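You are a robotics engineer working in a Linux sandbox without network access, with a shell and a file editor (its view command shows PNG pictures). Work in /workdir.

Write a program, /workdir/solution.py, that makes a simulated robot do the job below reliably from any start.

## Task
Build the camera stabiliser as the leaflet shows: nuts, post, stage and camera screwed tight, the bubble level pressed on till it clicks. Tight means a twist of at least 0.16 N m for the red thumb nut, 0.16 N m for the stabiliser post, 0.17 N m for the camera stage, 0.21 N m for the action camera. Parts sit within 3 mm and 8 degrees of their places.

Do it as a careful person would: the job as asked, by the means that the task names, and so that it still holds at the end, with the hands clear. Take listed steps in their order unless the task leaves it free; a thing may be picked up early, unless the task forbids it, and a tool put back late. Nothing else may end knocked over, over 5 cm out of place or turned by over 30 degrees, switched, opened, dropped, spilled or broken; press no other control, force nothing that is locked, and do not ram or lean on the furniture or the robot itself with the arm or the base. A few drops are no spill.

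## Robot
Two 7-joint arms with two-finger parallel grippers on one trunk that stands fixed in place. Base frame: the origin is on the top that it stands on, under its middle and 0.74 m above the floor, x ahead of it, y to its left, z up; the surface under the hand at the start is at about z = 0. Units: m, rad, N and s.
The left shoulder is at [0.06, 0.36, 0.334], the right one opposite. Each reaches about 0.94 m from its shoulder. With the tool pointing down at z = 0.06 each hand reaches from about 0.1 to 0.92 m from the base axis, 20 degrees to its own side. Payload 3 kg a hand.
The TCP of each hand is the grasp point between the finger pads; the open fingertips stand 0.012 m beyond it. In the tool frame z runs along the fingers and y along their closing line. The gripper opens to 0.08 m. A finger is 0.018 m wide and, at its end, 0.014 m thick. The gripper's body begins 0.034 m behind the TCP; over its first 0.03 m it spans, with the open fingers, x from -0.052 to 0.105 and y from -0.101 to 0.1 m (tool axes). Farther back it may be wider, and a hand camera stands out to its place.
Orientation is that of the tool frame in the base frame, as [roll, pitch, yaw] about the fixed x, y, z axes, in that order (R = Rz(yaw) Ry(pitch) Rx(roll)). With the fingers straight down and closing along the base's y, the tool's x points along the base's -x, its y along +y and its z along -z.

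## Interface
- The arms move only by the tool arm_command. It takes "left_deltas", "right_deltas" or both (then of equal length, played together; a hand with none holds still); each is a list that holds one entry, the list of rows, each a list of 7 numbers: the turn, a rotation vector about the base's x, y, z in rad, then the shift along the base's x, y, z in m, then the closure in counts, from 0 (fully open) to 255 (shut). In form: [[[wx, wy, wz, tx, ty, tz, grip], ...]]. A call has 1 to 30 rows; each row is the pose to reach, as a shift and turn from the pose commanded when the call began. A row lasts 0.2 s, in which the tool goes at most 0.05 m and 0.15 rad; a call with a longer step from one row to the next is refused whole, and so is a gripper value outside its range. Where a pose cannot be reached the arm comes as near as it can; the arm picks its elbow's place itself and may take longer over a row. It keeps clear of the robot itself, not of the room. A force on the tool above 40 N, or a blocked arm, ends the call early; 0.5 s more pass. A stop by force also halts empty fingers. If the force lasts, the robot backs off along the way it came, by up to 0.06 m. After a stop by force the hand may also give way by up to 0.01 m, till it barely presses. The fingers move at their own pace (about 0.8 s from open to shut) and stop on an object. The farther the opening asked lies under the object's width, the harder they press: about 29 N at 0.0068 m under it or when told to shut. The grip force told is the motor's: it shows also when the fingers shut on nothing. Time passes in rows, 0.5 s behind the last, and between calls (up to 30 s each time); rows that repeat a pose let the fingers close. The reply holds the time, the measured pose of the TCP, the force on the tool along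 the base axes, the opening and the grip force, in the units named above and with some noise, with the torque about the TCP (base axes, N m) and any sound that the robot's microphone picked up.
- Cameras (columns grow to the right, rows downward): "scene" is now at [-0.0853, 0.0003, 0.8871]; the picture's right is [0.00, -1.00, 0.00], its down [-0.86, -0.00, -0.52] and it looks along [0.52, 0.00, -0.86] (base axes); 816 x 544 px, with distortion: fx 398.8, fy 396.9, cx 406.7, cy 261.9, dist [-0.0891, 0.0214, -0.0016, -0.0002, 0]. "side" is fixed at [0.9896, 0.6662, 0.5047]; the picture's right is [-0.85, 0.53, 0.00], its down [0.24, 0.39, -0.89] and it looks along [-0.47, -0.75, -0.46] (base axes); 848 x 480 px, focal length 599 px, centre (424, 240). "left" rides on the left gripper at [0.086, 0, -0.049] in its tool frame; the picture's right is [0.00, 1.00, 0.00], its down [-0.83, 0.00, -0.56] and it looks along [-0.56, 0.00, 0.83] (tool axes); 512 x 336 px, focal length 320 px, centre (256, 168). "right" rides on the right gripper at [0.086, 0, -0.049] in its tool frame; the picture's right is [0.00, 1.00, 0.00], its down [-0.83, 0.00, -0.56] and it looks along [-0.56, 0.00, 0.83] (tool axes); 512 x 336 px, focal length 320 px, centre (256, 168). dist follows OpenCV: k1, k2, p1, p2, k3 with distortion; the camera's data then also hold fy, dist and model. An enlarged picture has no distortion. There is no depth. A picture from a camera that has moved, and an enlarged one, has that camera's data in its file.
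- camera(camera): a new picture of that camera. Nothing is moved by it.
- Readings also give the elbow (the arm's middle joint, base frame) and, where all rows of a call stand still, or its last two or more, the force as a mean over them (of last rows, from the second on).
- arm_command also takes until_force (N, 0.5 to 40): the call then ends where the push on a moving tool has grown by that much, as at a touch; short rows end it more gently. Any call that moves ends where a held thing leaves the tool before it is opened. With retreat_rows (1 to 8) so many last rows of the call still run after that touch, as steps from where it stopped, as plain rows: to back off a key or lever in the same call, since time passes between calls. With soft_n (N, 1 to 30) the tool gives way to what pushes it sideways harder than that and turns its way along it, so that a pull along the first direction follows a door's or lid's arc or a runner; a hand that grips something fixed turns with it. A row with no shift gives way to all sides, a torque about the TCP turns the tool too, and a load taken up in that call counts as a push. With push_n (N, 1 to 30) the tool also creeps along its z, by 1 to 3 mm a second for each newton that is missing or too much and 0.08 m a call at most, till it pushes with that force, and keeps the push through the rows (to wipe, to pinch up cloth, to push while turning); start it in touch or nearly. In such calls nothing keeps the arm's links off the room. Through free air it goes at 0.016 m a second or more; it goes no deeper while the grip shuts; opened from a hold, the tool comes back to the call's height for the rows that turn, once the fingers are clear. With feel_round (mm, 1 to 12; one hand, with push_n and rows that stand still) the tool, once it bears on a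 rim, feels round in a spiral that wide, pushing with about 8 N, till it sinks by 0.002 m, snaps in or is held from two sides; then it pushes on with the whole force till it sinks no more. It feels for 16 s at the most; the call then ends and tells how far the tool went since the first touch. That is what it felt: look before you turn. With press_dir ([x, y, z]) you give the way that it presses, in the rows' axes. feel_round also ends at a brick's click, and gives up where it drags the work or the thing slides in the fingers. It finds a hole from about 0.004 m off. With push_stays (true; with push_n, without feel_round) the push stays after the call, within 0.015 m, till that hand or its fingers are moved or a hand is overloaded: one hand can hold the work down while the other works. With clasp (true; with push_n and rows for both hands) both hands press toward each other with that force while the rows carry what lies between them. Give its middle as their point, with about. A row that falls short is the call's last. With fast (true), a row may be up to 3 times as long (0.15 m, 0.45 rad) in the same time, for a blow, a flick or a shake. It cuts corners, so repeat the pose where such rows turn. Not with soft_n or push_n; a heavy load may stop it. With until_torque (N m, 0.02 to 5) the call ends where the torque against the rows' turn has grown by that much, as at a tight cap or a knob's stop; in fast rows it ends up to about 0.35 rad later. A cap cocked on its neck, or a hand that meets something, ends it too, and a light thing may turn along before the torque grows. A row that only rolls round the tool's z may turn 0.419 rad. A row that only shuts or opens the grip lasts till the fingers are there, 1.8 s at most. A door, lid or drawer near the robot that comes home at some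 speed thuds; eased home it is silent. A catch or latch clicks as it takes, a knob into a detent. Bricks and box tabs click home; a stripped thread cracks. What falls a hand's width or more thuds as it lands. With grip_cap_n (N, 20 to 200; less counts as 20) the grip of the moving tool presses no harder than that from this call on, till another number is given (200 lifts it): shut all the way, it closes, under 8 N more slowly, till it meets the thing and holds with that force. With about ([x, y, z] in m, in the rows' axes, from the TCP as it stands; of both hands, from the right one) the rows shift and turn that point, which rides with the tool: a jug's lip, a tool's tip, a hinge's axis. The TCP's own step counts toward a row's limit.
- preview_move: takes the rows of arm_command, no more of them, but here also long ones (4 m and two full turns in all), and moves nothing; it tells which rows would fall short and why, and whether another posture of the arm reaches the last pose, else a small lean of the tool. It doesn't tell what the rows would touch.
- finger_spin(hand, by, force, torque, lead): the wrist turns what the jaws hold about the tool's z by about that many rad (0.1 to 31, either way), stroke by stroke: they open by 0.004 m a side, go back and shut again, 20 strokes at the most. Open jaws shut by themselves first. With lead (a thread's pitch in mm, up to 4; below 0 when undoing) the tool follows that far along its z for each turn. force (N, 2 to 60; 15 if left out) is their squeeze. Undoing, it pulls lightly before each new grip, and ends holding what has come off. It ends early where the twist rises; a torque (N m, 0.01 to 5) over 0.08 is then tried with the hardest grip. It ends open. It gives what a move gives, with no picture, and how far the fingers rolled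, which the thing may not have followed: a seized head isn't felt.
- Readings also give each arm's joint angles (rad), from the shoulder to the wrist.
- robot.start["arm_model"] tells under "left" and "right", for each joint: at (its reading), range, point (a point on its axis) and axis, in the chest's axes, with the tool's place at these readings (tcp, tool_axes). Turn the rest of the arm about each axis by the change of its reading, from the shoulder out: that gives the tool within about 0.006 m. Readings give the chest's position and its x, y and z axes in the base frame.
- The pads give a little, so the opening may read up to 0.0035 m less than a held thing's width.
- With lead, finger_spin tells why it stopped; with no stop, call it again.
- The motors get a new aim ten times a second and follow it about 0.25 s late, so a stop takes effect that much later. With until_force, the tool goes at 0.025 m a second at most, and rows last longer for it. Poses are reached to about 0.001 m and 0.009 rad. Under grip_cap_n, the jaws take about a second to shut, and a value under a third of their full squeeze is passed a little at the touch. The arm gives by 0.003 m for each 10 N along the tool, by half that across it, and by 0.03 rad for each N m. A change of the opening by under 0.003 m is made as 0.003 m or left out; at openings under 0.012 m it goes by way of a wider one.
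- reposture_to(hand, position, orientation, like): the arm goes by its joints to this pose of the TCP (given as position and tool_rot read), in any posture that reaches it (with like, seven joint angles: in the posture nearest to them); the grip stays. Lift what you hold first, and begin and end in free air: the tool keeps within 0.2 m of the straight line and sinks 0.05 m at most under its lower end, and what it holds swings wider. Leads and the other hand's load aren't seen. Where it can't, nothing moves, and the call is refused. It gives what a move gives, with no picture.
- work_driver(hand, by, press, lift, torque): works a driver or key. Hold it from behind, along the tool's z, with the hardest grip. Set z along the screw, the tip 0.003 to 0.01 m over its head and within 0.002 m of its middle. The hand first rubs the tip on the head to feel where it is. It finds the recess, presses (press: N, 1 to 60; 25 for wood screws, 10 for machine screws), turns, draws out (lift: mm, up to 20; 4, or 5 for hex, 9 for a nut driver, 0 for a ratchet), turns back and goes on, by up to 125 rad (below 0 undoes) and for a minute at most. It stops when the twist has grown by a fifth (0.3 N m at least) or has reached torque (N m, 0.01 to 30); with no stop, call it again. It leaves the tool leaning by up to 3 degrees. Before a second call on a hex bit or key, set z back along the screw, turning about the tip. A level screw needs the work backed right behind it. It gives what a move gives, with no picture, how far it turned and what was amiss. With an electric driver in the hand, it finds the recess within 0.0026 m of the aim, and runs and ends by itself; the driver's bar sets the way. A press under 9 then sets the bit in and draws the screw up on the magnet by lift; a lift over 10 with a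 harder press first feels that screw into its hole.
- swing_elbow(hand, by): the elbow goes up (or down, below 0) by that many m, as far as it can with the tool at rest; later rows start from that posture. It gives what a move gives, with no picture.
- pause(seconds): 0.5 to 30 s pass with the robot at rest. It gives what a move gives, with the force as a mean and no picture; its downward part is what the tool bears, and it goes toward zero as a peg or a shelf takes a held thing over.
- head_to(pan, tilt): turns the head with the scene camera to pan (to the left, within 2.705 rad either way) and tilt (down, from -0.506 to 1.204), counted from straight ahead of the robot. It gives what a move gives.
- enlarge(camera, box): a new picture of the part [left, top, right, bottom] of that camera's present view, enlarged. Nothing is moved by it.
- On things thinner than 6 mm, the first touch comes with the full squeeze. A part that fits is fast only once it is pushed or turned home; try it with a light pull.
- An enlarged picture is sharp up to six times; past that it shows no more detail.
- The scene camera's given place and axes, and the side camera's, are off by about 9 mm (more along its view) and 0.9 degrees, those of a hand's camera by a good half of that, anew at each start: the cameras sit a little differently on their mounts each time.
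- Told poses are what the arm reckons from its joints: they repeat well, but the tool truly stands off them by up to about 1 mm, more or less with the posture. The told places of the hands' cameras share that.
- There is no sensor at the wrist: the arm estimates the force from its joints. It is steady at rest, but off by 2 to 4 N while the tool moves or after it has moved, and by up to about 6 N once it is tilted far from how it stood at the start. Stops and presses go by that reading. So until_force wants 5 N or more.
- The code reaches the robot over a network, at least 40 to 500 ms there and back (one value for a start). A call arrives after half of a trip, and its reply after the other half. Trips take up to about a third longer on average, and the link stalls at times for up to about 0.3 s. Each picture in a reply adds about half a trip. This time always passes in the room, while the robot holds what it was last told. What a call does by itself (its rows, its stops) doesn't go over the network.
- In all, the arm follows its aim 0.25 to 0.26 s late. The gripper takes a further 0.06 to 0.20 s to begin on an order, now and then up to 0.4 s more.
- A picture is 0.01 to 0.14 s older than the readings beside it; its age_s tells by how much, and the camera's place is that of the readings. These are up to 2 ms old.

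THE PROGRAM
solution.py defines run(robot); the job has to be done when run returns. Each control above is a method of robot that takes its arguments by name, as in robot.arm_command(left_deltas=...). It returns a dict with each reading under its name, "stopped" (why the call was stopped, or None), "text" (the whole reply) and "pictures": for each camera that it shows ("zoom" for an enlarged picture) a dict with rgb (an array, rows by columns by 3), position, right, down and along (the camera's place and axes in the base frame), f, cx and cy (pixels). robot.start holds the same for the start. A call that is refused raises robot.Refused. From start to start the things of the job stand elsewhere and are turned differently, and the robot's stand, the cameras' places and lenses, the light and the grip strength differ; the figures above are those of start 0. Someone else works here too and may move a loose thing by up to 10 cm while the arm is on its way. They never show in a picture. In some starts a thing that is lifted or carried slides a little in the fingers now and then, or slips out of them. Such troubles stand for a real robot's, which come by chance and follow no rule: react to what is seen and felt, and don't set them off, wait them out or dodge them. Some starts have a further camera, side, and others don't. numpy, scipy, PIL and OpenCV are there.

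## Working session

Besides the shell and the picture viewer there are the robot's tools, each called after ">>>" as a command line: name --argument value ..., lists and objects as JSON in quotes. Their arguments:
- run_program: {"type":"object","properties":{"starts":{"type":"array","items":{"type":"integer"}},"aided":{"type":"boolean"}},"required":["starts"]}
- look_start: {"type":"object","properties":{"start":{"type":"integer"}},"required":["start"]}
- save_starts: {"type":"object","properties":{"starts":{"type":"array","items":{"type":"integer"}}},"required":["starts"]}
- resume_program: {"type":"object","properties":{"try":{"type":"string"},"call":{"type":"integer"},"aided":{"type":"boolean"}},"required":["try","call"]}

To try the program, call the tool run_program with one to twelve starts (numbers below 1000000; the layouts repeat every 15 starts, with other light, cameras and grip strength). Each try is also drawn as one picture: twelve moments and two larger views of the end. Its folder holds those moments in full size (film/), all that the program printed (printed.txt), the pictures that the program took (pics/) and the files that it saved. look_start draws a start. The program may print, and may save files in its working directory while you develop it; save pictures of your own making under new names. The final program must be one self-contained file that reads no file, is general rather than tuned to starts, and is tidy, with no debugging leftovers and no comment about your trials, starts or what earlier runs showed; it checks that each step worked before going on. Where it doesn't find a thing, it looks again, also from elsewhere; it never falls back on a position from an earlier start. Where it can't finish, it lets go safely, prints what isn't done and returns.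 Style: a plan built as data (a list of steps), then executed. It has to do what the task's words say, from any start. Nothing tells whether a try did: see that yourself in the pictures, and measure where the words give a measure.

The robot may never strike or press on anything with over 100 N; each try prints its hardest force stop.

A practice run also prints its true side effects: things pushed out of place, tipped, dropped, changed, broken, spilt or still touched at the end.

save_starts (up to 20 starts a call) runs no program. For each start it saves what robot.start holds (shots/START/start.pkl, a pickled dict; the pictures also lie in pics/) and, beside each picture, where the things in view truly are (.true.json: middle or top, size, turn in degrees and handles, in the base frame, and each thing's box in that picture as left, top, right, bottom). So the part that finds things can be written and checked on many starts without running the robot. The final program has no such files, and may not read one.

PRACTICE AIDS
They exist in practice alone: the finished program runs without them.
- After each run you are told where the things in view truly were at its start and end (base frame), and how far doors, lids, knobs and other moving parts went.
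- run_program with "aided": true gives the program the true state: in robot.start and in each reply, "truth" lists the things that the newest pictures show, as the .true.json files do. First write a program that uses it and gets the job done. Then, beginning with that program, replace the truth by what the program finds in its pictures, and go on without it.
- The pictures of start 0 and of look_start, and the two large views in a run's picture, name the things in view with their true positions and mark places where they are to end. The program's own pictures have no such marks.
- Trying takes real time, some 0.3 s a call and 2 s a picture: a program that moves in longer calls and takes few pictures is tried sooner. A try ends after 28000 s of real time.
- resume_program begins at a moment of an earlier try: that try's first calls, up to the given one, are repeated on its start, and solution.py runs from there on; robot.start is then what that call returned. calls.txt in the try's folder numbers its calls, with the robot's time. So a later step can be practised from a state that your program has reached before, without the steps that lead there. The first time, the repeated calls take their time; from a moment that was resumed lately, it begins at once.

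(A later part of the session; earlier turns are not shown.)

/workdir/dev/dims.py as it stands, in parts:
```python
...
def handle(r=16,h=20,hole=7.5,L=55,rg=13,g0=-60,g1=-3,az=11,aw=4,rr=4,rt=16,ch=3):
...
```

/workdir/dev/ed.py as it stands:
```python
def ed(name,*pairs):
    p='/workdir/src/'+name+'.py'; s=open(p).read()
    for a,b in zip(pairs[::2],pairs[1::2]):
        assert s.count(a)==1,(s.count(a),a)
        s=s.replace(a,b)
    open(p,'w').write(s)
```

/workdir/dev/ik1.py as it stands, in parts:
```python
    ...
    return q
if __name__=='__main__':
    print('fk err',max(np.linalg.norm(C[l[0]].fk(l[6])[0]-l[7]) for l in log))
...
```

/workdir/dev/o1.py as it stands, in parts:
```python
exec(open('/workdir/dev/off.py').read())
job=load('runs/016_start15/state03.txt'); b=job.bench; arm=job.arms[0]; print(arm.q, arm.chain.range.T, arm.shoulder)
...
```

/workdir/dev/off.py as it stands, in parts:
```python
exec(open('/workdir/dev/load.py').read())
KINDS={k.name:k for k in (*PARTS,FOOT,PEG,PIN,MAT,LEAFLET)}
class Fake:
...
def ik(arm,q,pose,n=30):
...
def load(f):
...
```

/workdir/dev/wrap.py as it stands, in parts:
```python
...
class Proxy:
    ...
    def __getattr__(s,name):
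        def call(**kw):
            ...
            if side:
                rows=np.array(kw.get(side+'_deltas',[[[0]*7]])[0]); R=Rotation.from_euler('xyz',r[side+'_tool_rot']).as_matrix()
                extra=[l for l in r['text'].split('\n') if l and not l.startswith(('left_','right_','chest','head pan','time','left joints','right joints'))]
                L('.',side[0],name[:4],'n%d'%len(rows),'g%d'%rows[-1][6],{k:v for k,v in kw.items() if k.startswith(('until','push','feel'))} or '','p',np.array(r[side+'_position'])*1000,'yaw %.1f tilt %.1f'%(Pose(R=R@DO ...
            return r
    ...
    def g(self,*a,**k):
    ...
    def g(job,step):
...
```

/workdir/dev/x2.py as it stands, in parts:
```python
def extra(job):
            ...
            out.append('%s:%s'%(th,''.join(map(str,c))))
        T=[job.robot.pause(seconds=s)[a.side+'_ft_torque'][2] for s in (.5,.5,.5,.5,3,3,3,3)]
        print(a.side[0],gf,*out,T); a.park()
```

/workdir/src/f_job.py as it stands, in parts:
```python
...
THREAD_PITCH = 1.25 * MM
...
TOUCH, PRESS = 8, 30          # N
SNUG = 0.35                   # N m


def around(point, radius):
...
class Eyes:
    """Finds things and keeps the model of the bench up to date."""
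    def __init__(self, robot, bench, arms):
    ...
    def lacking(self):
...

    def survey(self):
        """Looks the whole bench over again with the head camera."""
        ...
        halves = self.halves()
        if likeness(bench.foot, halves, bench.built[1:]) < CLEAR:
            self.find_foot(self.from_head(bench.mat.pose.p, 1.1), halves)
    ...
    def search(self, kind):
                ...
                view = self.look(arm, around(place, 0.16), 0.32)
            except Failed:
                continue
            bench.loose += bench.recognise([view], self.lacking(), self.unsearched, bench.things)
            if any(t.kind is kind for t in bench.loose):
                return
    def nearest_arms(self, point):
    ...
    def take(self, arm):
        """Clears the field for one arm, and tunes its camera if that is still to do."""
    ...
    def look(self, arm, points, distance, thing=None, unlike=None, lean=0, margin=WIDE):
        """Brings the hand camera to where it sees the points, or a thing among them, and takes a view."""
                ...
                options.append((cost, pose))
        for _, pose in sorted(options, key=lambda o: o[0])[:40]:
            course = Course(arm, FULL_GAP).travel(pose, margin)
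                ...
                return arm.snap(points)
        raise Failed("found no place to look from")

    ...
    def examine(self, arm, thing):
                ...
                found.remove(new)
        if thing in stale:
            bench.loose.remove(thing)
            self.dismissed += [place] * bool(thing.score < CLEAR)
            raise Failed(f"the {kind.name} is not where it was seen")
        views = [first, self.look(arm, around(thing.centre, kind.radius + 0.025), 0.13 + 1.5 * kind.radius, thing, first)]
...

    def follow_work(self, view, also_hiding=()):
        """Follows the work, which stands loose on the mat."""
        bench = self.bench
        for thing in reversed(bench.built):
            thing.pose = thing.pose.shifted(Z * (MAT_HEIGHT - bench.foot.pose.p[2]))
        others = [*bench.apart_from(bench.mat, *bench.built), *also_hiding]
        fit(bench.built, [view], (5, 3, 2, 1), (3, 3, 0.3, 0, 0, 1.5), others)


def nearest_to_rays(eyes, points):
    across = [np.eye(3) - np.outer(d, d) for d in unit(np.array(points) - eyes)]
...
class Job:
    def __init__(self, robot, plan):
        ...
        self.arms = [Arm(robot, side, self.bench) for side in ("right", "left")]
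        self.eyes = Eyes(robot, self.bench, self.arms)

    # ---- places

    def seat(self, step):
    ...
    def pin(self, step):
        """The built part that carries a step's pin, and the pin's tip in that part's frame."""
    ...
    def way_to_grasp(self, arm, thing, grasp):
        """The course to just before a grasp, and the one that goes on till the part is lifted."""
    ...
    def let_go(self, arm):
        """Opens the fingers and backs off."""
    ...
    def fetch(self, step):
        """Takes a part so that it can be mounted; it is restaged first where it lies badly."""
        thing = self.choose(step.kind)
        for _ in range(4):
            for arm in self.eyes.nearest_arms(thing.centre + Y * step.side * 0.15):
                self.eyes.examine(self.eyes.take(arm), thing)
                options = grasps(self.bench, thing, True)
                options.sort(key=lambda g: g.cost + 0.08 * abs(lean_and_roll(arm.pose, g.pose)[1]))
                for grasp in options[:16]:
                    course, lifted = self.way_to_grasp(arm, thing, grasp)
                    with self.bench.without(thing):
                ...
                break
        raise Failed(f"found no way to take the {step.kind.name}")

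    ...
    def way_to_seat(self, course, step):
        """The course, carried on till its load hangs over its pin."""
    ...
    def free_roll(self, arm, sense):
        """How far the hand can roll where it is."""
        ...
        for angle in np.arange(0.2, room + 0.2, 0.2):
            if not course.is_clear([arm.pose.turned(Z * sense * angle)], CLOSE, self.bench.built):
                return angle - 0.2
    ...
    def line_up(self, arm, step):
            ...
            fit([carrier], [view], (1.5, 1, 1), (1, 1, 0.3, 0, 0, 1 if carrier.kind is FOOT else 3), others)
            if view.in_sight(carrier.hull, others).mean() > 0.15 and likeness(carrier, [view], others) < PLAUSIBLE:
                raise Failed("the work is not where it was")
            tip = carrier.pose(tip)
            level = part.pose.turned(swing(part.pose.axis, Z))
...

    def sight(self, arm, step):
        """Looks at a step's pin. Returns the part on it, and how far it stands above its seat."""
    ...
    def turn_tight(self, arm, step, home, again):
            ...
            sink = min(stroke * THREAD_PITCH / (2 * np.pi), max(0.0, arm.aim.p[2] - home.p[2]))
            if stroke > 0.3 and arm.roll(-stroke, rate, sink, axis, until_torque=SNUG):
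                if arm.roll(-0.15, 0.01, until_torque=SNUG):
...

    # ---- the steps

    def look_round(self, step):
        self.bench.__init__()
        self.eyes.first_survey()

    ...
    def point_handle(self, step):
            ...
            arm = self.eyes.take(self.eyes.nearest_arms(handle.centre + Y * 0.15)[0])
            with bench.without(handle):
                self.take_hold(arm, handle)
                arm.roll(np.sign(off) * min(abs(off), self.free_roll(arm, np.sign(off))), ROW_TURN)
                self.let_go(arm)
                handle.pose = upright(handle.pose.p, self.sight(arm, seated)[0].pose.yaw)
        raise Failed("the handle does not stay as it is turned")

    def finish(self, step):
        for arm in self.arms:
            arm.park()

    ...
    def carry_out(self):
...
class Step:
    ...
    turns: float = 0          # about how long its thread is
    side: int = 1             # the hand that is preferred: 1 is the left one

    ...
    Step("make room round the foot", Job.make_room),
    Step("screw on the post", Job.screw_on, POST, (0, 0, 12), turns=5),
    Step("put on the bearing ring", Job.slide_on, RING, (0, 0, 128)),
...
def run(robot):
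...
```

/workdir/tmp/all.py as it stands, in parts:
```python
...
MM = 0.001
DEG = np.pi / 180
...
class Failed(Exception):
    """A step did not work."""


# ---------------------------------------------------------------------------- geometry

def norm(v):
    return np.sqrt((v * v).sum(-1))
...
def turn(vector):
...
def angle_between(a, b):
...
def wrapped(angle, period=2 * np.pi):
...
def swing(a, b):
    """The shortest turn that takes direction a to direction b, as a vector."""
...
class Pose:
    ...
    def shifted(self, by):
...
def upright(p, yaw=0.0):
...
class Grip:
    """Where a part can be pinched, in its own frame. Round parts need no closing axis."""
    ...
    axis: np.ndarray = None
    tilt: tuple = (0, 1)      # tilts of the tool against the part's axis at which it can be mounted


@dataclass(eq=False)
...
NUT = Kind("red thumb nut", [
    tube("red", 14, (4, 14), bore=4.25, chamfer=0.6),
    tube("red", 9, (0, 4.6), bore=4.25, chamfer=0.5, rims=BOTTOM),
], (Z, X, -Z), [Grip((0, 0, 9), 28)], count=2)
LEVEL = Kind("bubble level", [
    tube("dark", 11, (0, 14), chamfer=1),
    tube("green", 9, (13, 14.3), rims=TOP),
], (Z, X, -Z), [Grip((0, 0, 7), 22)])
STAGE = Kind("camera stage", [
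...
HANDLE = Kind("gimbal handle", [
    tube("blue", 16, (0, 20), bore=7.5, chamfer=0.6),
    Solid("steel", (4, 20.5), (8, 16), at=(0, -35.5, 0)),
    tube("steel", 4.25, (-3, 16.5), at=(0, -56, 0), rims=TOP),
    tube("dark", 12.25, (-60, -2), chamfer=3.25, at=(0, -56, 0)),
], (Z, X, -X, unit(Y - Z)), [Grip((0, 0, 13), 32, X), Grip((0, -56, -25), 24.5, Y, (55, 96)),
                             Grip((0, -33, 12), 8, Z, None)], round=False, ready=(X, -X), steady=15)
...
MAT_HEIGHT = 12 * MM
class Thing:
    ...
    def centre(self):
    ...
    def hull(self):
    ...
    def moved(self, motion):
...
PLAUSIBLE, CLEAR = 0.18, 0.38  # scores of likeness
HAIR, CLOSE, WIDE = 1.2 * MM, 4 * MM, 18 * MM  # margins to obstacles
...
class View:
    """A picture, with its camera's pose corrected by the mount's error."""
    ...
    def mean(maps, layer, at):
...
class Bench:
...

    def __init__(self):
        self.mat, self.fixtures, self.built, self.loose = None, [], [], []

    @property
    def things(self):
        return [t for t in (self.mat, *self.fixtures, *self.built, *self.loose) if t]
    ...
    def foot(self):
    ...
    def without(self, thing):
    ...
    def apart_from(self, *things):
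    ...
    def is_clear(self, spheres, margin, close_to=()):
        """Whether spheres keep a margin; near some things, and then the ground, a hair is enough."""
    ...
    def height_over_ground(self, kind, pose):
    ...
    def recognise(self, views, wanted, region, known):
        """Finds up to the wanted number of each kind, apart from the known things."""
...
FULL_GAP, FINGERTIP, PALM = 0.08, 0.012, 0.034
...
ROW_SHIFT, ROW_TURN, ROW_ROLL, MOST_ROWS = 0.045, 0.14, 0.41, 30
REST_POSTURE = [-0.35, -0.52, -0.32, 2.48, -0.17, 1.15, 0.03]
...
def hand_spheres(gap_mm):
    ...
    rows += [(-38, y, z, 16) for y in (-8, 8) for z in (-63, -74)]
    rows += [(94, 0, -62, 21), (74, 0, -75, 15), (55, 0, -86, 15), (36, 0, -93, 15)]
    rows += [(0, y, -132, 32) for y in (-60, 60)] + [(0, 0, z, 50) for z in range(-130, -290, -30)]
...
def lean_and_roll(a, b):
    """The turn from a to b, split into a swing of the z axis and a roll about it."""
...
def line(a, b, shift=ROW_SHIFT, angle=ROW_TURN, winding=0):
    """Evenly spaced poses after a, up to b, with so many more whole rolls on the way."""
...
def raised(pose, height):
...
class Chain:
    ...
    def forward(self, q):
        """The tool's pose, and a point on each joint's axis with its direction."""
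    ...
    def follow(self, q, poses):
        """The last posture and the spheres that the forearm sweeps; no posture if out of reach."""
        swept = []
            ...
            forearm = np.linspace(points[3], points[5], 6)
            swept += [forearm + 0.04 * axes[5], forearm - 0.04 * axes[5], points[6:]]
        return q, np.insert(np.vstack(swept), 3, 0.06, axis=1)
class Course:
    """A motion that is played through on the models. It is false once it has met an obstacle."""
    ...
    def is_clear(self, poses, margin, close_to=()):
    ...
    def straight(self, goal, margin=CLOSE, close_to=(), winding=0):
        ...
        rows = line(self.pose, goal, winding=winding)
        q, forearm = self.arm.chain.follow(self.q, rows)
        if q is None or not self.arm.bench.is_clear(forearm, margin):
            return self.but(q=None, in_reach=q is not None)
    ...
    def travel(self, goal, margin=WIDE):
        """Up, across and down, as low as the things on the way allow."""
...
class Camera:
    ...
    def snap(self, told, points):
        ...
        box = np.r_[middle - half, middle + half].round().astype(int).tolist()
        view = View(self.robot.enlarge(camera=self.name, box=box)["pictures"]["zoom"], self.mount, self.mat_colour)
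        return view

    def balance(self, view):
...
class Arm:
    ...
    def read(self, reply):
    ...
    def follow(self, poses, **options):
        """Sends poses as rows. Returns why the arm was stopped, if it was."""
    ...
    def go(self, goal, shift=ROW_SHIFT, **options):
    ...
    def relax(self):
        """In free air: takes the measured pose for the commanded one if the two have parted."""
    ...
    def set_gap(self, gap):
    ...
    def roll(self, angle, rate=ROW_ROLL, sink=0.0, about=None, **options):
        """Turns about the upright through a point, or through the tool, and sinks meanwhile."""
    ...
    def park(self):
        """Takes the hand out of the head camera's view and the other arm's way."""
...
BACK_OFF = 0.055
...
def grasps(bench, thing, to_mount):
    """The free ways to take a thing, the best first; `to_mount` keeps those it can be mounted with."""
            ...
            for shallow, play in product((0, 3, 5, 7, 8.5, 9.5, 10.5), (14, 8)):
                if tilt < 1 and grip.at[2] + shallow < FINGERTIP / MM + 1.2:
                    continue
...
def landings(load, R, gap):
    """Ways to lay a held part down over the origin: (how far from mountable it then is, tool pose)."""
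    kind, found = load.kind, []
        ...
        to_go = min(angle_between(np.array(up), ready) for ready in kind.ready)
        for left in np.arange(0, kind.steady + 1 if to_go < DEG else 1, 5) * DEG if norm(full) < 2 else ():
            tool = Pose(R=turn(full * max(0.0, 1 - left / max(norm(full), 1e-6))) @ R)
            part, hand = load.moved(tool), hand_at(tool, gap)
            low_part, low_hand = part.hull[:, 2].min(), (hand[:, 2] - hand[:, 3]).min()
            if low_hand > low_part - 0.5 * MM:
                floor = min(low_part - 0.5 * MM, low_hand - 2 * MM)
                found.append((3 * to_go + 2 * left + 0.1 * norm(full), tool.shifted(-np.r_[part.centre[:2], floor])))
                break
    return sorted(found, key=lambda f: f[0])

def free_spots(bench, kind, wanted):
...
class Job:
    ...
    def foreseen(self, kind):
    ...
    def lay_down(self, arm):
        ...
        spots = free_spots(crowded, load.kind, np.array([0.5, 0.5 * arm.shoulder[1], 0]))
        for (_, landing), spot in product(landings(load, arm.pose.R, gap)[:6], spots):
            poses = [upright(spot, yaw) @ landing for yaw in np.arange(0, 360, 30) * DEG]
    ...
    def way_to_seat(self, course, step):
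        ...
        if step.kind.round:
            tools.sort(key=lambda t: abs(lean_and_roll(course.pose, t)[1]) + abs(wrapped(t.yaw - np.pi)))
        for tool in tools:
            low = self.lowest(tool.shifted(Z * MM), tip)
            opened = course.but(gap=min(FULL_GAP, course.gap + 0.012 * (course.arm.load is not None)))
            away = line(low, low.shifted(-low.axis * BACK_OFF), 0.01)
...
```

```bash
cd /workdir; cp -r src tmp/src_0500; python - <<'E'
import sys; sys.path.insert(0,'/workdir/dev')
from ed import ed
ed('b_parts',
'''    tilt: tuple = (0, 1)      # tilts of the tool against the part's axis at which it can be mounted
''','''    tilt: tuple = (0, 1)      # tilts of the tool against the part's axis at which it can be mounted
    floor: float = 1.2        # how far over the part's base the fingertips stay
''',
'[Grip((0, 0, 9), 28)], count=2','[Grip((0, 0, 9), 28, floor=3.5)], count=2',
'[Grip((0, 0, 7), 22)])','[Grip((0, 0, 7), 22, floor=3)])')
ed('e_grasps','grip.at[2] + shallow < FINGERTIP / MM + 1.2','grip.at[2] + shallow < FINGERTIP / MM + grip.floor')
ed('d_arm',
'''"""The last posture and the spheres that the forearm sweeps; no posture if out of reach."""''',
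'''"""The last posture and the spheres that the arm sweeps; no posture if out of reach."""''',
'''            swept += [forearm + 0.04 * axes[5], forearm - 0.04 * axes[5], points[6:]]''',
'''            swept += [np.linspace(points[1], points[3], 5), forearm + 0.04 * axes[5], forearm - 0.04 * axes[5],
                      points[6:]]''',
'''        q, forearm = self.arm.chain.follow(self.q, rows)
        if q is None or not self.arm.bench.is_clear(forearm, margin):''',
'''        q, links = self.arm.chain.follow(self.q, rows)
        if q is None or not self.arm.bench.is_clear(links, margin):''',
'''        view = View(self.robot.enlarge(camera=self.name, box=box)["pictures"]["zoom"], self.mount, self.mat_colour)
        return view
''','''        return View(self.robot.enlarge(camera=self.name, box=box)["pictures"]["zoom"], self.mount, self.mat_colour)
''')
ed('a_geometry','''    """A step did not work."""
''','''    """A step did not work."""


class OutOfReach(Failed):
    """An arm has no free way to where it should go."""
''')
ed('f_job',
'''SNUG = 0.35                   # N m
''','',
'''sorted(options, key=lambda o: o[0])[:40]:''','''sorted(options, key=lambda o: o[0]):''',
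'''raise Failed("found no place to look from")''','''raise OutOfReach("found no place to look from")''',
'''            except Failed:
                continue
            bench.loose += bench.recognise([view], self.lacking(), self.unsearched, bench.things)
''','''            except OutOfReach:
                continue
            found = bench.recognise([view], self.lacking(), self.unsearched, bench.things)
            bench.loose += [thing for thing in found if thing.score > (PLAUSIBLE + CLEAR) / 2]
''',
'''        if thing in stale:
            bench.loose.remove(thing)
            self.dismissed += [place] * bool(thing.score < CLEAR)
            raise''','''        if thing in stale:
            self.forget(thing)
            raise''',
'''            bench.loose.remove(thing)
            self.dismissed += [place] * bool(thing.score < CLEAR)
            raise Failed(f"the two''','''            self.forget(thing)
            raise Failed(f"the two''',
'''    def survey(self):''','''    def forget(self, thing):
        """Strikes a part off the list; if it was doubtful, its place is passed over from now on."""
        self.bench.loose.remove(thing)
        if thing.score < CLEAR:
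            self.dismissed.append(thing.centre)

    def survey(self):''',
'''        if likeness(bench.foot, halves, bench.built[1:]) < CLEAR:''','''        if not self.shows_work(halves, CLEAR):''',
'''    def follow_work(self, view, also_hiding=()):''','''    def shows_work(self, views, score, also_hiding=()):
        bench = self.bench
        scores = [likeness(t, views, [*bench.apart_from(t, bench.mat), *also_hiding]) for t in bench.built]
        return np.mean(sorted(scores)[-3:]) > score

    def follow_work(self, view, also_hiding=()):''',
'''        for thing in reversed(bench.built):
            thing.pose = thing.pose.shifted(Z * (MAT_HEIGHT - bench.foot.pose.p[2]))
        others = [*bench.apart_from(bench.mat, *bench.built), *also_hiding]
        fit(bench.built, [view], (5, 3, 2, 1), (3, 3, 0.3, 0, 0, 1.5), others)
''','''        others = [*bench.apart_from(bench.mat, *bench.built), *also_hiding]
        fit(bench.built, [view], (5, 3, 2, 1), (3, 3, 0, 0, 0, 2), others)
        if not self.shows_work([view], PLAUSIBLE, also_hiding):
            raise Failed("the work is not where it was")
''',
'''        self.eyes = Eyes(robot, self.bench, self.arms)
''','''        self.eyes = Eyes(robot, self.bench, self.arms)
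        self.pending = None  # the part that is on its pin but not yet known to be home
''',
'''        for _ in range(4):
            for arm in self.eyes.nearest_arms(thing.centre + Y * step.side * 0.15):
                self.eyes.examine(self.eyes.take(arm), thing)
''','''        for _ in range(4):
            for arm in self.eyes.nearest_arms(thing.centre + Y * step.side * 0.15):
                try:
                    self.eyes.examine(self.eyes.take(arm), thing)
                except OutOfReach:
                    continue
''',
'''        raise Failed(f"found no way to take the {step.kind.name}")''','''        self.eyes.forget(thing)
        raise Failed(f"found no way to take the {step.kind.name}")''',
'''            if not course.is_clear([arm.pose.turned(Z * sense * angle)], CLOSE, self.bench.built):''',
'''            if not course.is_clear([arm.pose.turned(Z * sense * angle).shifted(Z * 3 * MM)], CLOSE, self.bench.built):''',
'''            if view.in_sight(carrier.hull, others).mean() > 0.15 and likeness(carrier, [view], others) < PLAUSIBLE:
                raise Failed("the work is not where it was")
''','')
s=open('/workdir/src/f_job.py').read()
a=s.index('    def sight(self'); b=s.index('    # ---- the steps')
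s=s[:a]+'''    def sight(self, arm, step, part):
        """Measures a part on its pin. Returns how far it stands above its seat."""
        bench, kind = self.bench, step.kind
        reach = kind.radius if kind.round else 1.5 * kind.radius
        view = self.eyes.look(arm, around(part.pose(Z * kind.height / 2), reach + 0.04), 0.14 + 1.5 * reach, part)
        with bench.without(part):
            self.eyes.follow_work(view, [part])
            seat, (carrier, tip) = self.seat(step), self.pin(step)
            others, guesses = bench.apart_from(bench.mat), []
        for height, yaw in product(np.arange(0, carrier.pose(tip)[2] - seat.p[2], 3 * MM),
                                   range(0, 360, 360 if kind.round else 12)):
            guesses.append(Thing(kind, seat @ upright(Z * height, yaw * DEG)))
            slide(view, guesses[-1], others, 1.5 * MM)
        guesses = sorted(guesses, key=lambda g: -g.score)[:4]
        for guess in guesses:
            guess.pose = upright(np.r_[seat.p[:2], guess.pose.p[2]], guess.pose.yaw)
            fit([guess], [view], (3, 2, 1.5, 1), (0.2, 0.2, 3, 0, 0, 0 if kind.round else 8), others)
            guess.score = likeness(guess, [view], others)
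        best = max(guesses, key=lambda g: g.score)
        if best.score < PLAUSIBLE:
            bench.built.remove(part)
            self.pending = None
            raise Failed(f"the {kind.name} is not on its pin")
        part.pose, part.score = best.pose, best.score
        return part.pose.p[2] - seat.p[2]

    def take_hold(self, arm, part):
        """Grips a part that sits on its pin, from above."""
        options = [grasp for grasp in grasps(self.bench, part, True) if grasp.pose.axis[2] < -0.99]
        for grasp in sorted(options, key=lambda g: g.cost + 0.1 * abs(wrapped(g.pose.yaw - np.pi))):
            course, lifted = self.way_to_grasp(arm, part, grasp)
            if lifted:
                return self.grip(arm, part, grasp, course)
        raise Failed(f"found no way to grip the {part.kind.name} on its pin")

    def drive(self, arm, step, drive_home, home, again):
        """Drives the held part home and lets go of it. Tells whether that felt right."""
        if not self.pending:
            self.pending = arm.load.moved(arm.pose)
            self.bench.built.append(self.pending)
        try:
            with self.bench.without(self.pending):
                return drive_home(arm, step, home, again)
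        finally:
            self.let_go(arm)

    def mount(self, step, drive_home, tolerance):
        if self.pending:
            arm, felt_home = self.eyes.take(self.eyes.nearest_arms(self.pending.centre + Y * step.side)[0]), False
        else:
            arm = self.fetch(step)
            arm.run(self.way_to_seat(Course(arm), step))
            if step.turns and step.kind.round:
                arm.roll(self.free_roll(arm, 1))
            felt_home = self.drive(arm, step, drive_home, self.thread_on(arm, step), False)
        for _ in range(3):
            height = self.sight(arm, step, self.pending)
            if felt_home and height < tolerance:
                self.pending.pose = upright(self.seat(step).p, self.pending.pose.yaw)
                self.pending = None
                return
            self.take_hold(arm, self.pending)
            felt_home = self.drive(arm, step, drive_home, arm.aim.shifted(-Z * height), True)
        raise Failed(f"the {step.kind.name} does not go home")

    def push_down(self, arm, step, home, again):
        if again:
            arm.go(home, 0.003, until_force=2 * TOUCH)
        return True

    def push_to_click(self, arm, step, home, again):
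        arm.go(Pose(np.r_[arm.aim.p[:2], home.p[2] - 0.012], arm.aim.R), 0.001, until_force=PRESS)
        clicked = "click" in arm.text
        arm.go(raised(arm.aim, arm.pose.p[2]))
        return clicked or again

    def turn_tight(self, arm, step, home, again):
        """Screws the held part down in strokes, slowly near the end, till it stops the wrist twice running."""
        width, axis, part = arm.gap, arm.pose(arm.load.pose.p), self.pending
        slow = 0.12 if width < 0.03 else 0.06
        turned, quick_till = 0.0, 0 if again else (step.turns - 1.5) * 2 * np.pi
        if again:
            arm.go(home, 0.003, until_force=TOUCH)
        for _ in range(int(2 * step.turns) + 8):
            stroke, before = self.free_roll(arm, -1), arm.pose
            sink = min(stroke * THREAD_PITCH / (2 * np.pi), max(0.0, arm.aim.p[2] - home.p[2]))
            rate = ROW_ROLL if turned + stroke < quick_till else slow
            stopped = stroke > 0.3 and arm.roll(-stroke, rate, sink, axis, until_torque=step.twist)
            tight = stopped and self.free_roll(arm, -1) > 0.4 and arm.roll(-0.4, slow, until_torque=step.twist)
            stroke = (0.2 - lean_and_roll(before, arm.pose)[1] * np.sign(arm.pose.axis[2])) % (2 * np.pi) - 0.2
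            part.pose, turned = part.pose.turned(-Z * stroke), turned + stroke
            if tight or turned > (step.turns + 2.5) * 2 * np.pi:
                return bool(tight)
            arm.load = None
            arm.set_gap(width + 0.012 if step.kind.round else FULL_GAP)
            arm.relax()
            arm.go(Pose(np.r_[axis[:2], max(arm.aim.p[2], home.p[2])], turn(swing(arm.aim.axis, -Z)) @ arm.aim.R))
            back = self.free_roll(arm, 1)
            arm.roll(back if step.kind.round else np.pi * (back >= np.pi))
            arm.set_gap(0)
            if abs(arm.gap - width) > 3 * MM:
                raise Failed(f"the {step.kind.name} has come off its thread")
            axis = arm.aim.p
        return False

'''+s[b:]
open('/workdir/src/f_job.py','w').write(s)
ed('f_job',
'''            with bench.without(handle):
                self.take_hold(arm, handle)
                arm.roll(np.sign(off) * min(abs(off), self.free_roll(arm, np.sign(off))), ROW_TURN)
                self.let_go(arm)
                handle.pose = upright(handle.pose.p, self.sight(arm, seated)[0].pose.yaw)
''','''            self.take_hold(arm, handle)
            with bench.without(handle):
                angle = np.sign(off) * min(abs(off), self.free_roll(arm, np.sign(off)))
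            arm.roll(angle, ROW_TURN, until_torque=seated.twist)
            handle.pose = handle.pose.turned(Z * angle)
            self.let_go(arm)
            self.sight(arm, seated, handle)
            handle.pose = upright(self.seat(seated).p, handle.pose.yaw)
''',
'''    side: int = 1 ''','''    twist: float = 0.3        # N m at which turning ends
    side: int = 1 ''',
'''POST, (0, 0, 12), turns=5)''','''POST, (0, 0, 12), turns=5, twist=0.22)''',
'''(0.2 - lean_and_roll(before, arm.pose)[1] * np.sign(arm.pose.axis[2])) % (2 * np.pi) - 0.2''','''(0.2 + lean_and_roll(before, arm.pose)[1]) % (2 * np.pi) - 0.2''',
'''    def look_round(self, step):
        self.bench.__init__()
''','''    def look_round(self, step):
        self.bench.clear()
''')
ed('c_vision','''    def __init__(self):
        self.mat, self.fixtures''','''    def __init__(self):
        self.clear()

    def clear(self):
        self.mat, self.fixtures''')
E
cat > dev/dry.py <<'E'
exec(open('/workdir/dev/off.py').read())
import traceback
def fit(*a,**k): return Pose()
def likeness(*a,**k): return .5
def slide(view,t,*a): t.score=1-abs(t.pose.p[2])*.1-abs(wrapped(t.pose.yaw-(J.pending or t).pose.yaw))*.01
class V:
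    def in_sight(s,p,o): return np.ones(len(p),bool)
def snap(s,p):
    v=V(); v.tool=s.pose; v.pose=s.pose@s.lens; v.eye=v.pose.p; return v
Arm.snap=snap
def examine(s,arm,t):
    f=s.look(arm,around(t.centre,.12),.17+1.5*t.kind.radius,t); s.look(arm,around(t.centre,.03),.13+1.5*t.kind.radius,t,f)
    if t.pose.tilt<4*DEG: t.pose=t.pose.turned(swing(t.pose.axis,Z),t.centre)
    t.pose=t.pose.shifted(-Z*s.bench.height_over_ground(t.kind,t.pose)*(t.pose.p[2]<.05))
Eyes.examine=examine; Eyes.calibrate=lambda s,a:None
def survey(s):
    for a in s.arms: a.park()
Eyes.survey=survey; Eyes.search=lambda s,k:None
OUT=[]
def note(*a): OUT.append(' '.join(map(str,a)))
_g=Job.grip
def grip(s,arm,t,g,c):
    s.robot.width=g.width-.001; s.robot.rolled=0; note(arm.side[0]+':%s@%d,%d/t%.0f lean%.0f m%.0f'%(t.kind.name.split()[-1][:4],*t.centre[:2]*1000,t.pose.tilt/DEG,angle_between(g.pose.axis,-Z)/DEG,g.margin*1000)) if VERB or t.pose.tilt>.9 or g.margin<.01 or t.kind is HANDLE else 0
    return _g(s,arm,t,g,c)
Job.grip=grip
_l=Job.lay_down
def lay_down(s,arm):
    _l(s,arm); t=s.bench.loose[-1]; note('-> %d,%d/t%.0f'%(*t.centre[:2]*1000,t.pose.tilt/DEG))
Job.lay_down=lay_down
_t=Job.thread_on
def thread_on(s,arm,st):
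    if st.kind is HANDLE: note('[handle yaw %.0f tool %s]'%(wrapped(arm.load.moved(arm.pose).pose.yaw-s.bench.foot.pose.yaw)/DEG,arm.pose.axis.round(1)))
    return _t(s,arm,st)
Job.thread_on=thread_on
def reply(a,stopped=None):
    return {a.side+'_position':a.true.p,a.side+'_tool_rot':Rotation.from_matrix(a.true.R).as_euler('xyz'),a.side+'_joint angles':a.tq,a.side+'_finger_gap':a.tgap,a.side+'_wrist_force':[0]*3,a.side+'_ft_torque':[0]*3,'text':'click','stopped':stopped}
def arm_command(s,**k):
    a=next(a for a in J.arms if a.side+'_deltas' in k); base=a.true; stopped=None
    for r in k[a.side+'_deltas'][0]:
        p=Pose(base.p+r[3:6],turn(r[:3])@base.R); roll=lean_and_roll(a.true,p)[1]
        if 'until_torque' in k:
            s.rolled+=roll
            if s.rolled>J.to_do[0].turns*2*np.pi>0: stopped='torque'; break
        a.tq=ik(a,a.tq,p); a.true=p; a.low=min(a.low,a.chain.forward(a.tq)[1][3][2])
        if ((a.tq<a.chain.range[:,0])|(a.tq>a.chain.range[:,1])).any() and not OUT[-1].startswith('LIMIT'): note('LIMIT',a.tq.round(1),p.p.round(2))
        a.tgap=s.width if r[6]==255 else .08*(1-r[6]/255)
    return reply(a,stopped)
def reposture_to(s,hand,**k):
    a=next(a for a in J.arms if a.side==hand); a.tq=ik(a,np.array(REST_POSTURE)*([1]*7 if hand=='right' else [-1,1,-1,1,-1,1,-1]),a.berth); a.true=a.berth; return reply(a)
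Fake.arm_command=arm_command; Fake.reposture_to=reposture_to
VERB='-v' in sys.argv
print_=print
def print(*a): note('!!',*a)
def start(f):
    global J
    J=load(f); OUT.clear(); note(f.split('/')[1])
    for a in J.arms: a.tgap=.08; a.low=1; a.read(J.robot.reposture_to(hand=a.side))
    return J
if __name__=='__main__' and not globals().get('LIB'):
  for f in [a for a in sys.argv[1:] if a[0]!='-']:
    start(f); t0=time.time()
    try: J.carry_out()
    except Exception: note(traceback.format_exc())
    print_(*OUT,'| left',len(J.to_do),'elbow %.2f %.2f'%tuple(a.low for a in J.arms),'cpu %.0f'%(time.time()-t0),flush=True)
E
ls runs/*/state01.txt; timeout 550 python dev/dry.py runs/016_start15/state01.txt -v
```

```text
runs/014_start15/state01.txt
runs/014_start16/state01.txt
runs/016_start15/state01.txt
runs/016_start17/state01.txt
runs/016_start25/state01.txt
016_start15 r:coun@410,-159/t0 lean0 m18 r:coun@622,-229/t0 lean0 m18 l:coun@310,-317/t0 lean0 m18 r:coun@572,-390/t0 lean0 m18 r:coun@495,-147/t0 lean0 m18 r:coun@425,-356/t32 lean32 m18 r:nut@374,-48/t0 lean0 m18 r:nut@329,-239/t92 lean10 m18 -> 500,-181/t90 r:nut@500,-181/t90 lean30 m18 -> 500,-181/t90 r:nut@500,-181/t90 lean30 m18 -> 500,-181/t90 r:nut@500,-181/t90 lean30 m18 -> 500,-181/t90 !! screw on a thumb nut: found no way to take the red thumb nut !! screw on a thumb nut: no red thumb nut is to be seen !! screw on a thumb nut: no red thumb nut is to be seen !! screw on a thumb nut: no red thumb nut is to be seen !! screw on a thumb nut: no red thumb nut is to be seen !! screw on a thumb nut: no red thumb nut is to be seen | left 11 elbow 0.48 0.37 cpu 12
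```

```bash
cd /workdir; cat > dev/o2.py <<'E'
LIB=1; exec(open('/workdir/dev/dry.py').read())
job=start('runs/016_start15/state01.txt'); b=job.bench; arm=job.arms[0]
t=[t for t in b.loose if t.kind is NUT and t.pose.tilt>1][0]; examine(job.eyes,arm,t); print_(t.centre,t.pose.axis,b.mat.pose.p)
for g in grasps(b,t,False)[:40]:
    w=landings(g.load,g.pose.R,g.gap); print_('%.2f'%g.cost,g.pose.axis,g.pose.R[:,0].round(1),'sh %.1f'%(norm(g.pose.p-t.pose(Z*.009))*1000),g.margin,[(round(c,1),round(g.load.moved(p).pose.tilt/DEG)) for c,p in w[:3]])
E
python dev/o2.py
```

```text
[ 0.33  -0.239  0.014] [-0.984  0.175 -0.027] [0.506 0.003 0.   ]
0.00 [ 0.  0. -1.] [ 1.  -0.2  0. ] sh 0.0 0.018000000000000002 [(np.float64(4.7), 90)]
0.00 [ 0.  0. -1.] [-1.   0.2  0. ] sh 0.0 0.018000000000000002 [(np.float64(4.7), 90)]
0.18 [-0.171  0.03  -0.985] [ 1.  -0.2 -0.2] sh 3.0 0.018000000000000002 [(np.float64(4.7), 90)]
0.18 [ 0.171 -0.03  -0.985] [ 1.  -0.2  0.2] sh 3.0 0.018000000000000002 [(np.float64(4.7), 90)]
0.18 [ 0.171 -0.03  -0.985] [-1.   0.2 -0.2] sh 3.0 0.018000000000000002 [(np.float64(1.0), 25), (np.float64(4.7), 90)]
0.18 [-0.171  0.03  -0.985] [-1.   0.2  0.2] sh 3.0 0.018000000000000002 [(np.float64(4.7), 90)]
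0.26 [-0.337  0.06  -0.94 ] [ 0.9 -0.2 -0.3] sh 3.0 0.018000000000000002 [(np.float64(4.7), 90)]
0.26 [ 0.337 -0.06  -0.94 ] [ 0.9 -0.2  0.3] sh 3.0 0.018000000000000002 [(np.float64(4.7), 90)]
0.26 [ 0.337 -0.06  -0.94 ] [-0.9  0.2 -0.3] sh 3.0 0.018000000000000002 [(np.float64(1.0), 25), (np.float64(4.7), 90)]
0.26 [-0.337  0.06  -0.94 ] [-0.9  0.2  0.3] sh 3.0 0.018000000000000002 [(np.float64(4.7), 90)]
0.35 [-0.492  0.088 -0.866] [-0.9  0.2  0.5] sh 3.0 0.018000000000000002 [(np.float64(4.7), 90)]
0.53 [ 0.492 -0.088 -0.866] [ 0.9 -0.2  0.5] sh 3.0 0.018000000000000002 [(np.float64(4.7), 90)]
0.53 [ 0.492 -0.088 -0.866] [-0.9  0.2 -0.5] sh 3.0 0.018000000000000002 [(np.float64(1.0), 25), (np.float64(4.7), 90)]
0.78 [-0.047 -0.254 -0.966] [ 1.  -0.2  0. ] sh 7.0 0.018000000000000002 [(np.float64(4.7), 90), (np.float64(4.7), 90), (np.float64(4.8), 90)]
0.78 [ 0.044  0.255 -0.966] [-1.   0.2  0. ] sh 7.0 0.018000000000000002 [(np.float64(4.7), 90), (np.float64(4.7), 90), (np.float64(4.8), 90)]
0.78 [ 0.044  0.255 -0.966] [ 1.  -0.2  0. ] sh 7.0 0.018000000000000002 [(np.float64(4.7), 90), (np.float64(4.7), 90), (np.float64(4.8), 90)]
0.84 [-0.633  0.113 -0.766] [-0.8  0.1  0.6] sh 3.0 0.01 [(np.float64(4.7), 90)]
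1.18 [-0.047 -0.254 -0.966] [-1.   0.2 -0. ] sh 7.0 0.01 [(np.float64(4.7), 90), (np.float64(4.7), 90), (np.float64(4.8), 90)]
1.35 [-0.754  0.134 -0.643] [-0.6  0.1  0.8] sh 7.0 0.004 [(np.float64(4.7), 90)]
```

```bash
cd /workdir; cat >> dev/o2.py <<'E'
g=[g for g in grasps(b,t,False) if landings(g.load,g.pose.R,g.gap)[0][0]<2][1]
c,l=job.way_to_grasp(arm,t,g); print_(bool(c),bool(l)); job.grip(arm,t,g,c); job.lift(arm,t)
load,gap=arm.load,arm.gap+.012
crowded=job.foreseen(NUT); crowded.loose=b.loose; spots=free_spots(crowded,NUT,np.array([.5,-.18,0])); landing=landings(load,arm.pose.R,gap)[0][1]
for spot in spots[:4]:
  o=[]
  for yaw in np.arange(0,360,30)*DEG:
    pose=upright(spot,yaw)@landing; part,hand=load.moved(pose),Course(arm,gap); away=line(pose,pose.shifted(-pose.axis*BACK_OFF),.01)
    co=hand.travel(pose.shifted(Z*.035))
    o.append('%d%d%d%d%d'%(hand.is_clear([pose,*away],.01,[part]),b.is_clear(np.insert(part.hull+Z*3*MM,3,0,axis=1),.012,[part]),bool(co),bool(co.straight(pose,close_to=[part])),bool(co.straight(pose,close_to=[part]).straight(away[-1],close_to=[part]))))
  print_(spot,o)
E
python dev/o2.py | tail -5
```

```text
0.78 [ 0.044  0.255 -0.966] [ 1.  -0.2  0. ] sh 7.0 0.018000000000000002 [(np.float64(4.7), 90), (np.float64(4.7), 90), (np.float64(4.8), 90)]
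0.84 [-0.633  0.113 -0.766] [-0.8  0.1  0.6] sh 3.0 0.01 [(np.float64(4.7), 90)]
1.18 [-0.047 -0.254 -0.966] [-1.   0.2 -0. ] sh 7.0 0.01 [(np.float64(4.7), 90), (np.float64(4.7), 90), (np.float64(4.8), 90)]
1.35 [-0.754  0.134 -0.643] [-0.6  0.1  0.8] sh 7.0 0.004 [(np.float64(4.7), 90)]
False FalseTraceback (most recent call last):
  File "/workdir/dev/o2.py", line 7, in <module>
    c,l=job.way_to_grasp(arm,t,g); print_(bool(c),bool(l)); job.grip(arm,t,g,c); job.lift(arm,t)
                                                            ~~~~~~~~^^^^^^^^^^^
  File "<string>", line 24, in grip
  File "/workdir/tmp/all.py", line 1398, in grip
    arm.run(course)
    ~~~~~~~^^^^^^^^
  File "/workdir/tmp/all.py", line 979, in run
    raise Failed("found no free way")
Failed: found no free way
```

```bash
cd /workdir; sed -i 's/^g=\[g for g in grasps/job.restage(arm,t); t=b.loose[-1]; examine(job.eyes,arm,t); print_(t.centre,t.pose.axis)\ng=[g for g in grasps/; s/\[0\]\[0\]<2\]\[1\]/[0][0]<2 and job.way_to_grasp(arm,t,g)[1]][0]; print_(g.pose.axis,landings(g.load,g.pose.R,g.gap)[0][0])/' dev/o2.py; python dev/o2.py | tail -7
```

```text
[ 0.531 -0.227  0.026] [-0.985  0.175  0.   ]
[ 0.171 -0.03  -0.985] 1.02974425830742
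True True
[ 0.531 -0.227  0.012] ['01100', '01100', '11111', '01111', '01100', '01100', '11000', '11000', '11111', '11111', '11111', '11111']
[ 0.471 -0.227  0.012] ['11111', '11111', '01100', '01100', '01100', '01100', '01000', '11000', '11111', '11111', '11111', '11111']
[ 0.501 -0.272  0.012] ['11111', '11111', '11111', '11111', '11111', '11100', '11000', '11000', '01100', '11111', '01111', '11111']
[ 0.576 -0.122  0.012] ['11111', '11110', '11110', '01000', '01100', '01000', '01000', '01000', '01111', '11111', '01100', '11111']
```

```bash
cd /workdir; python - <<'E'
import sys; sys.path.insert(0,'/workdir/dev')
from ed import ed
ed('e_grasps',
'''        for left in np.arange(0, kind.steady + 1 if to_go < DEG else 1, 5) * DEG if norm(full) < 2 else ():
''','''        for left in np.linspace(0, kind.steady * DEG, 5 if to_go < DEG else 1) if norm(full) < 2 else ():
''',
'''            low_part, low_hand = part.hull[:, 2].min(), (hand[:, 2] - hand[:, 3]).min()
            if low_hand > low_part - 0.5 * MM:
                floor = min(low_part - 0.5 * MM, low_hand - 2 * MM)
                found.append((3 * to_go + 2 * left + 0.1 * norm(full), tool.shifted(-np.r_[part.centre[:2], floor])))
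                break
''','''            lowest = part.hull[:, 2].min()
            drop = max(0.0, lowest - (hand[:, 2] - hand[:, 3]).min() + 2 * MM)
            if drop < 6 * MM and left <= norm(full):
                cost = 3 * to_go + 2 * left + 250 * drop + 0.1 * norm(full) + 0.5 * angle_between(tool.axis, -Z)
                found.append((cost, tool.shifted(-np.r_[part.centre[:2], lowest - drop])))
''',
'''(how far from mountable it then is, tool pose)."""''','''(cost, tool pose), the best first.

    Rests from which the part can be mounted are cheap. It may be let go a little tilted or high.
    """''')
ed('d_arm','(94, 0, -62, 21)','(94, 0, -62, 25)')
ed('f_job','gap)[:6], spots','gap)[:10], spots')
E
for s in 016_start15 016_start17 016_start25 014_start16; do timeout 550 python dev/dry.py runs/$s/state01.txt; done
```

```text
016_start15 r:nut@329,-239/t92 lean10 m18 -> 500,-181/t90 r:nut@500,-181/t90 lean30 m18 -> 500,-181/t0 -> 545,178/t0 l:hand@395,273/t0 lean60 m4 -> 563,160/t0 l:hand@563,160/t0 lean0 m18 [handle yaw -0 tool [ 0. -0. -1.]] l:came@551,278/t91 lean33 m18 -> 565,173/t0 | left 0 elbow 0.37 0.36 cpu 31
016_start17 l:hand@294,262/t90 lean20 m18 [handle yaw 105 tool [-0.9 -0.2 -0.3]] l:hand@490,26/t0 lean0 m10 -> 579,266/t0 l:came@562,178/t90 lean60 m18 -> 568,172/t0 -> 551,204/t0 | left 0 elbow 0.49 0.37 cpu 29
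016_start25 LIMIT [ 2.9 -0.6 -2.4  2.3 -0.8  0.6  0.2] [ 0.5  -0.07  0.07] l:hand@513,173/t90 lean10 m10 [handle yaw -15 tool [-0.3 -0.9 -0.2]] l:hand@522,-4/t0 lean0 m10 -> 520,158/t0 l:came@608,305/t91 lean61 m18 -> 569,184/t0 !! press on the bubble level: found no way to take the bubble level !! press on the bubble level: no bubble level is to be seen !! press on the bubble level: no bubble level is to be seen !! press on the bubble level: no bubble level is to be seen !! press on the bubble level: no bubble level is to be seen !! press on the bubble level: no bubble level is to be seen | left 2 elbow 0.47 0.39 cpu 37
014_start16 -> 500,-264/t0 l:hand@479,175/t90 lean20 m18 -> 593,45/t90 l:hand@593,45/t90 lean10 m18 [handle yaw 105 tool [-0.9 -0.3 -0.2]] l:hand@488,-73/t0 lean0 m10 l:came@350,129/t92 lean11 m4 -> 415,26/t90 l:came@415,26/t90 lean0 m18 -> 594,178/t90 l:came@594,178/t90 lean40 m18 -> 594,178/t0 -> 562,210/t0 | left 0 elbow 0.47 0.33 cpu 30
```

```bash
cd /workdir; python - <<'E'
import sys; sys.path.insert(0,'/workdir/dev')
from ed import ed
ed('b_parts','[Grip((0, 0, 13), 32, X), Grip((0, -56, -25), 24.5, Y, (55, 96)),','[Grip((0, 0, 13), 32), Grip((0, -56, -25), 24.5, Y, (55, 96)),')
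ed('f_job','''            tools.sort(key=lambda t: abs(lean_and_roll(course.pose, t)[1]) + abs(wrapped(t.yaw - np.pi)))
''','''            tools.sort(key=lambda t: abs(lean_and_roll(course.pose, t)[1]) + abs(wrapped(t.yaw - np.pi)))
        elif tools[0].axis[2] > -0.9:
            tools.sort(key=lambda t: -t.axis @ (Y * -np.sign(course.arm.shoulder[1]) + 0.3 * X))
''')
E
cat > dev/o3.py <<'E'
LIB=1; exec(open('/workdir/dev/dry.py').read())
job=start('runs/016_start25/state01.txt'); b=job.bench
for t in b.loose: print_(t.kind.name,t.centre,round(t.pose.tilt/DEG),round(t.score,2))
E
python dev/o3.py; python - <<'E'
import json
print([ (t['name'],t.get('centre'),t.get('tilt')) for t in json.load(open('/workdir/shots/10/pics/000_scene.true.json')) if 'level' in t['name']] if __import__('os').path.exists('/workdir/shots/10/pics/000_scene.true.json') else __import__('os').listdir('/workdir/shots'))
E
```

```text
action camera [0.608 0.305 0.036] 91 0.63
stabiliser post [0.413 0.203 0.095] 0 0.52
gimbal handle [0.513 0.174 0.028] 90 0.43
bearing ring [0.464 0.351 0.016] 0 0.78
red thumb nut [ 0.463 -0.393  0.007] 0 0.75
red thumb nut [ 0.567 -0.271  0.019] 0 0.74
small counterweight [ 0.566 -0.339  0.017] 0 0.7
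camera stage [0.392 0.097 0.026] 0 0.69
bubble level [0.636 0.054 0.019] 0 0.62
large counterweight [ 0.611 -0.133  0.017] 0 0.54
large counterweight [ 0.374 -0.179  0.017] 0 0.5
large counterweight [ 0.404 -0.249  0.017] 0 0.49
large counterweight [ 0.393 -0.091  0.017] 0 0.49
small counterweight [ 0.654 -0.049  0.017] 0 0.43
top collar [0.677 0.098 0.013] 48 0.74Traceback (most recent call last):
  File "<stdin>", line 2, in <module>
TypeError: string indices must be integers, not 'str'
```

```bash
cd /workdir; cat > dev/o3.py <<'E'
LIB=1; exec(open('/workdir/dev/dry.py').read())
job=start('runs/016_start25/state01.txt'); b=job.bench; VERB=1
last=job.to_do[-2]; job.to_do=job.to_do[:-2]; job.carry_out(); print_(*OUT[-12:]); job.to_do=[last]
t=job.choose(LEVEL); print_(t.centre)
for arm in job.arms[::-1]:
  job.eyes.take(arm); examine(job.eyes,arm,t)
  gs=grasps(b,t,True); print_(len(gs),arm.q)
  for g in gs[:12]:
    c,l=job.way_to_grasp(arm,t,g)
    with b.without(t): print_(round(g.pose.yaw/DEG),g.margin,bool(c),bool(l),bool(l and job.way_to_seat(l,last)),end='; ')
E
python dev/o3.py
```

```text
l:post@412,202/t0 lean0 m18 l:ring@463,350/t0 lean0 m18 l:hand@513,173/t90 lean10 m10 [handle yaw -15 tool [-0.3 -0.9 -0.2]] l:hand@522,-4/t0 lean0 m10 l:coll@676,97/t48 lean20 m18 -> 520,158/t0 l:coll@520,158/t0 lean0 m18 l:stag@391,96/t0 lean0 m18 l:came@608,305/t91 lean61 m18 -> 569,184/t0 l:came@569,184/t0 lean0 m18
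[0.636 0.054 0.019]
30 [ 0.664  0.638 -0.184  1.812  0.169  0.706 -1.707]
-105 0.018000000000000002 False False False; -105 0.018000000000000002 False False False; -15 0.018000000000000002 True False False; -15 0.018000000000000002 True False False; 0 0.018000000000000002 False False False; 0 0.018000000000000002 False False False; 15 0.018000000000000002 False False False; 15 0.018000000000000002 False False False; 30 0.018000000000000002 False False False; 30 0.018000000000000002 False False False; 45 0.018000000000000002 False False False; 45 0.018000000000000002 False False False; 30 [0.501 0.902 0.064 1.31  0.204 1.068 0.957]
-105 0.018000000000000002 False False False; -105 0.018000000000000002 False False False; -15 0.018000000000000002 False False False; -15 0.018000000000000002 False False False; 0 0.018000000000000002 False False False; 0 0.018000000000000002 False False False; 15 0.018000000000000002 False False False; 15 0.018000000000000002 False False False; 30 0.018000000000000002 False False False; 30 0.018000000000000002 False False False; 45 0.018000000000000002 False False False; 45 0.018000000000000002 False False False; 
```

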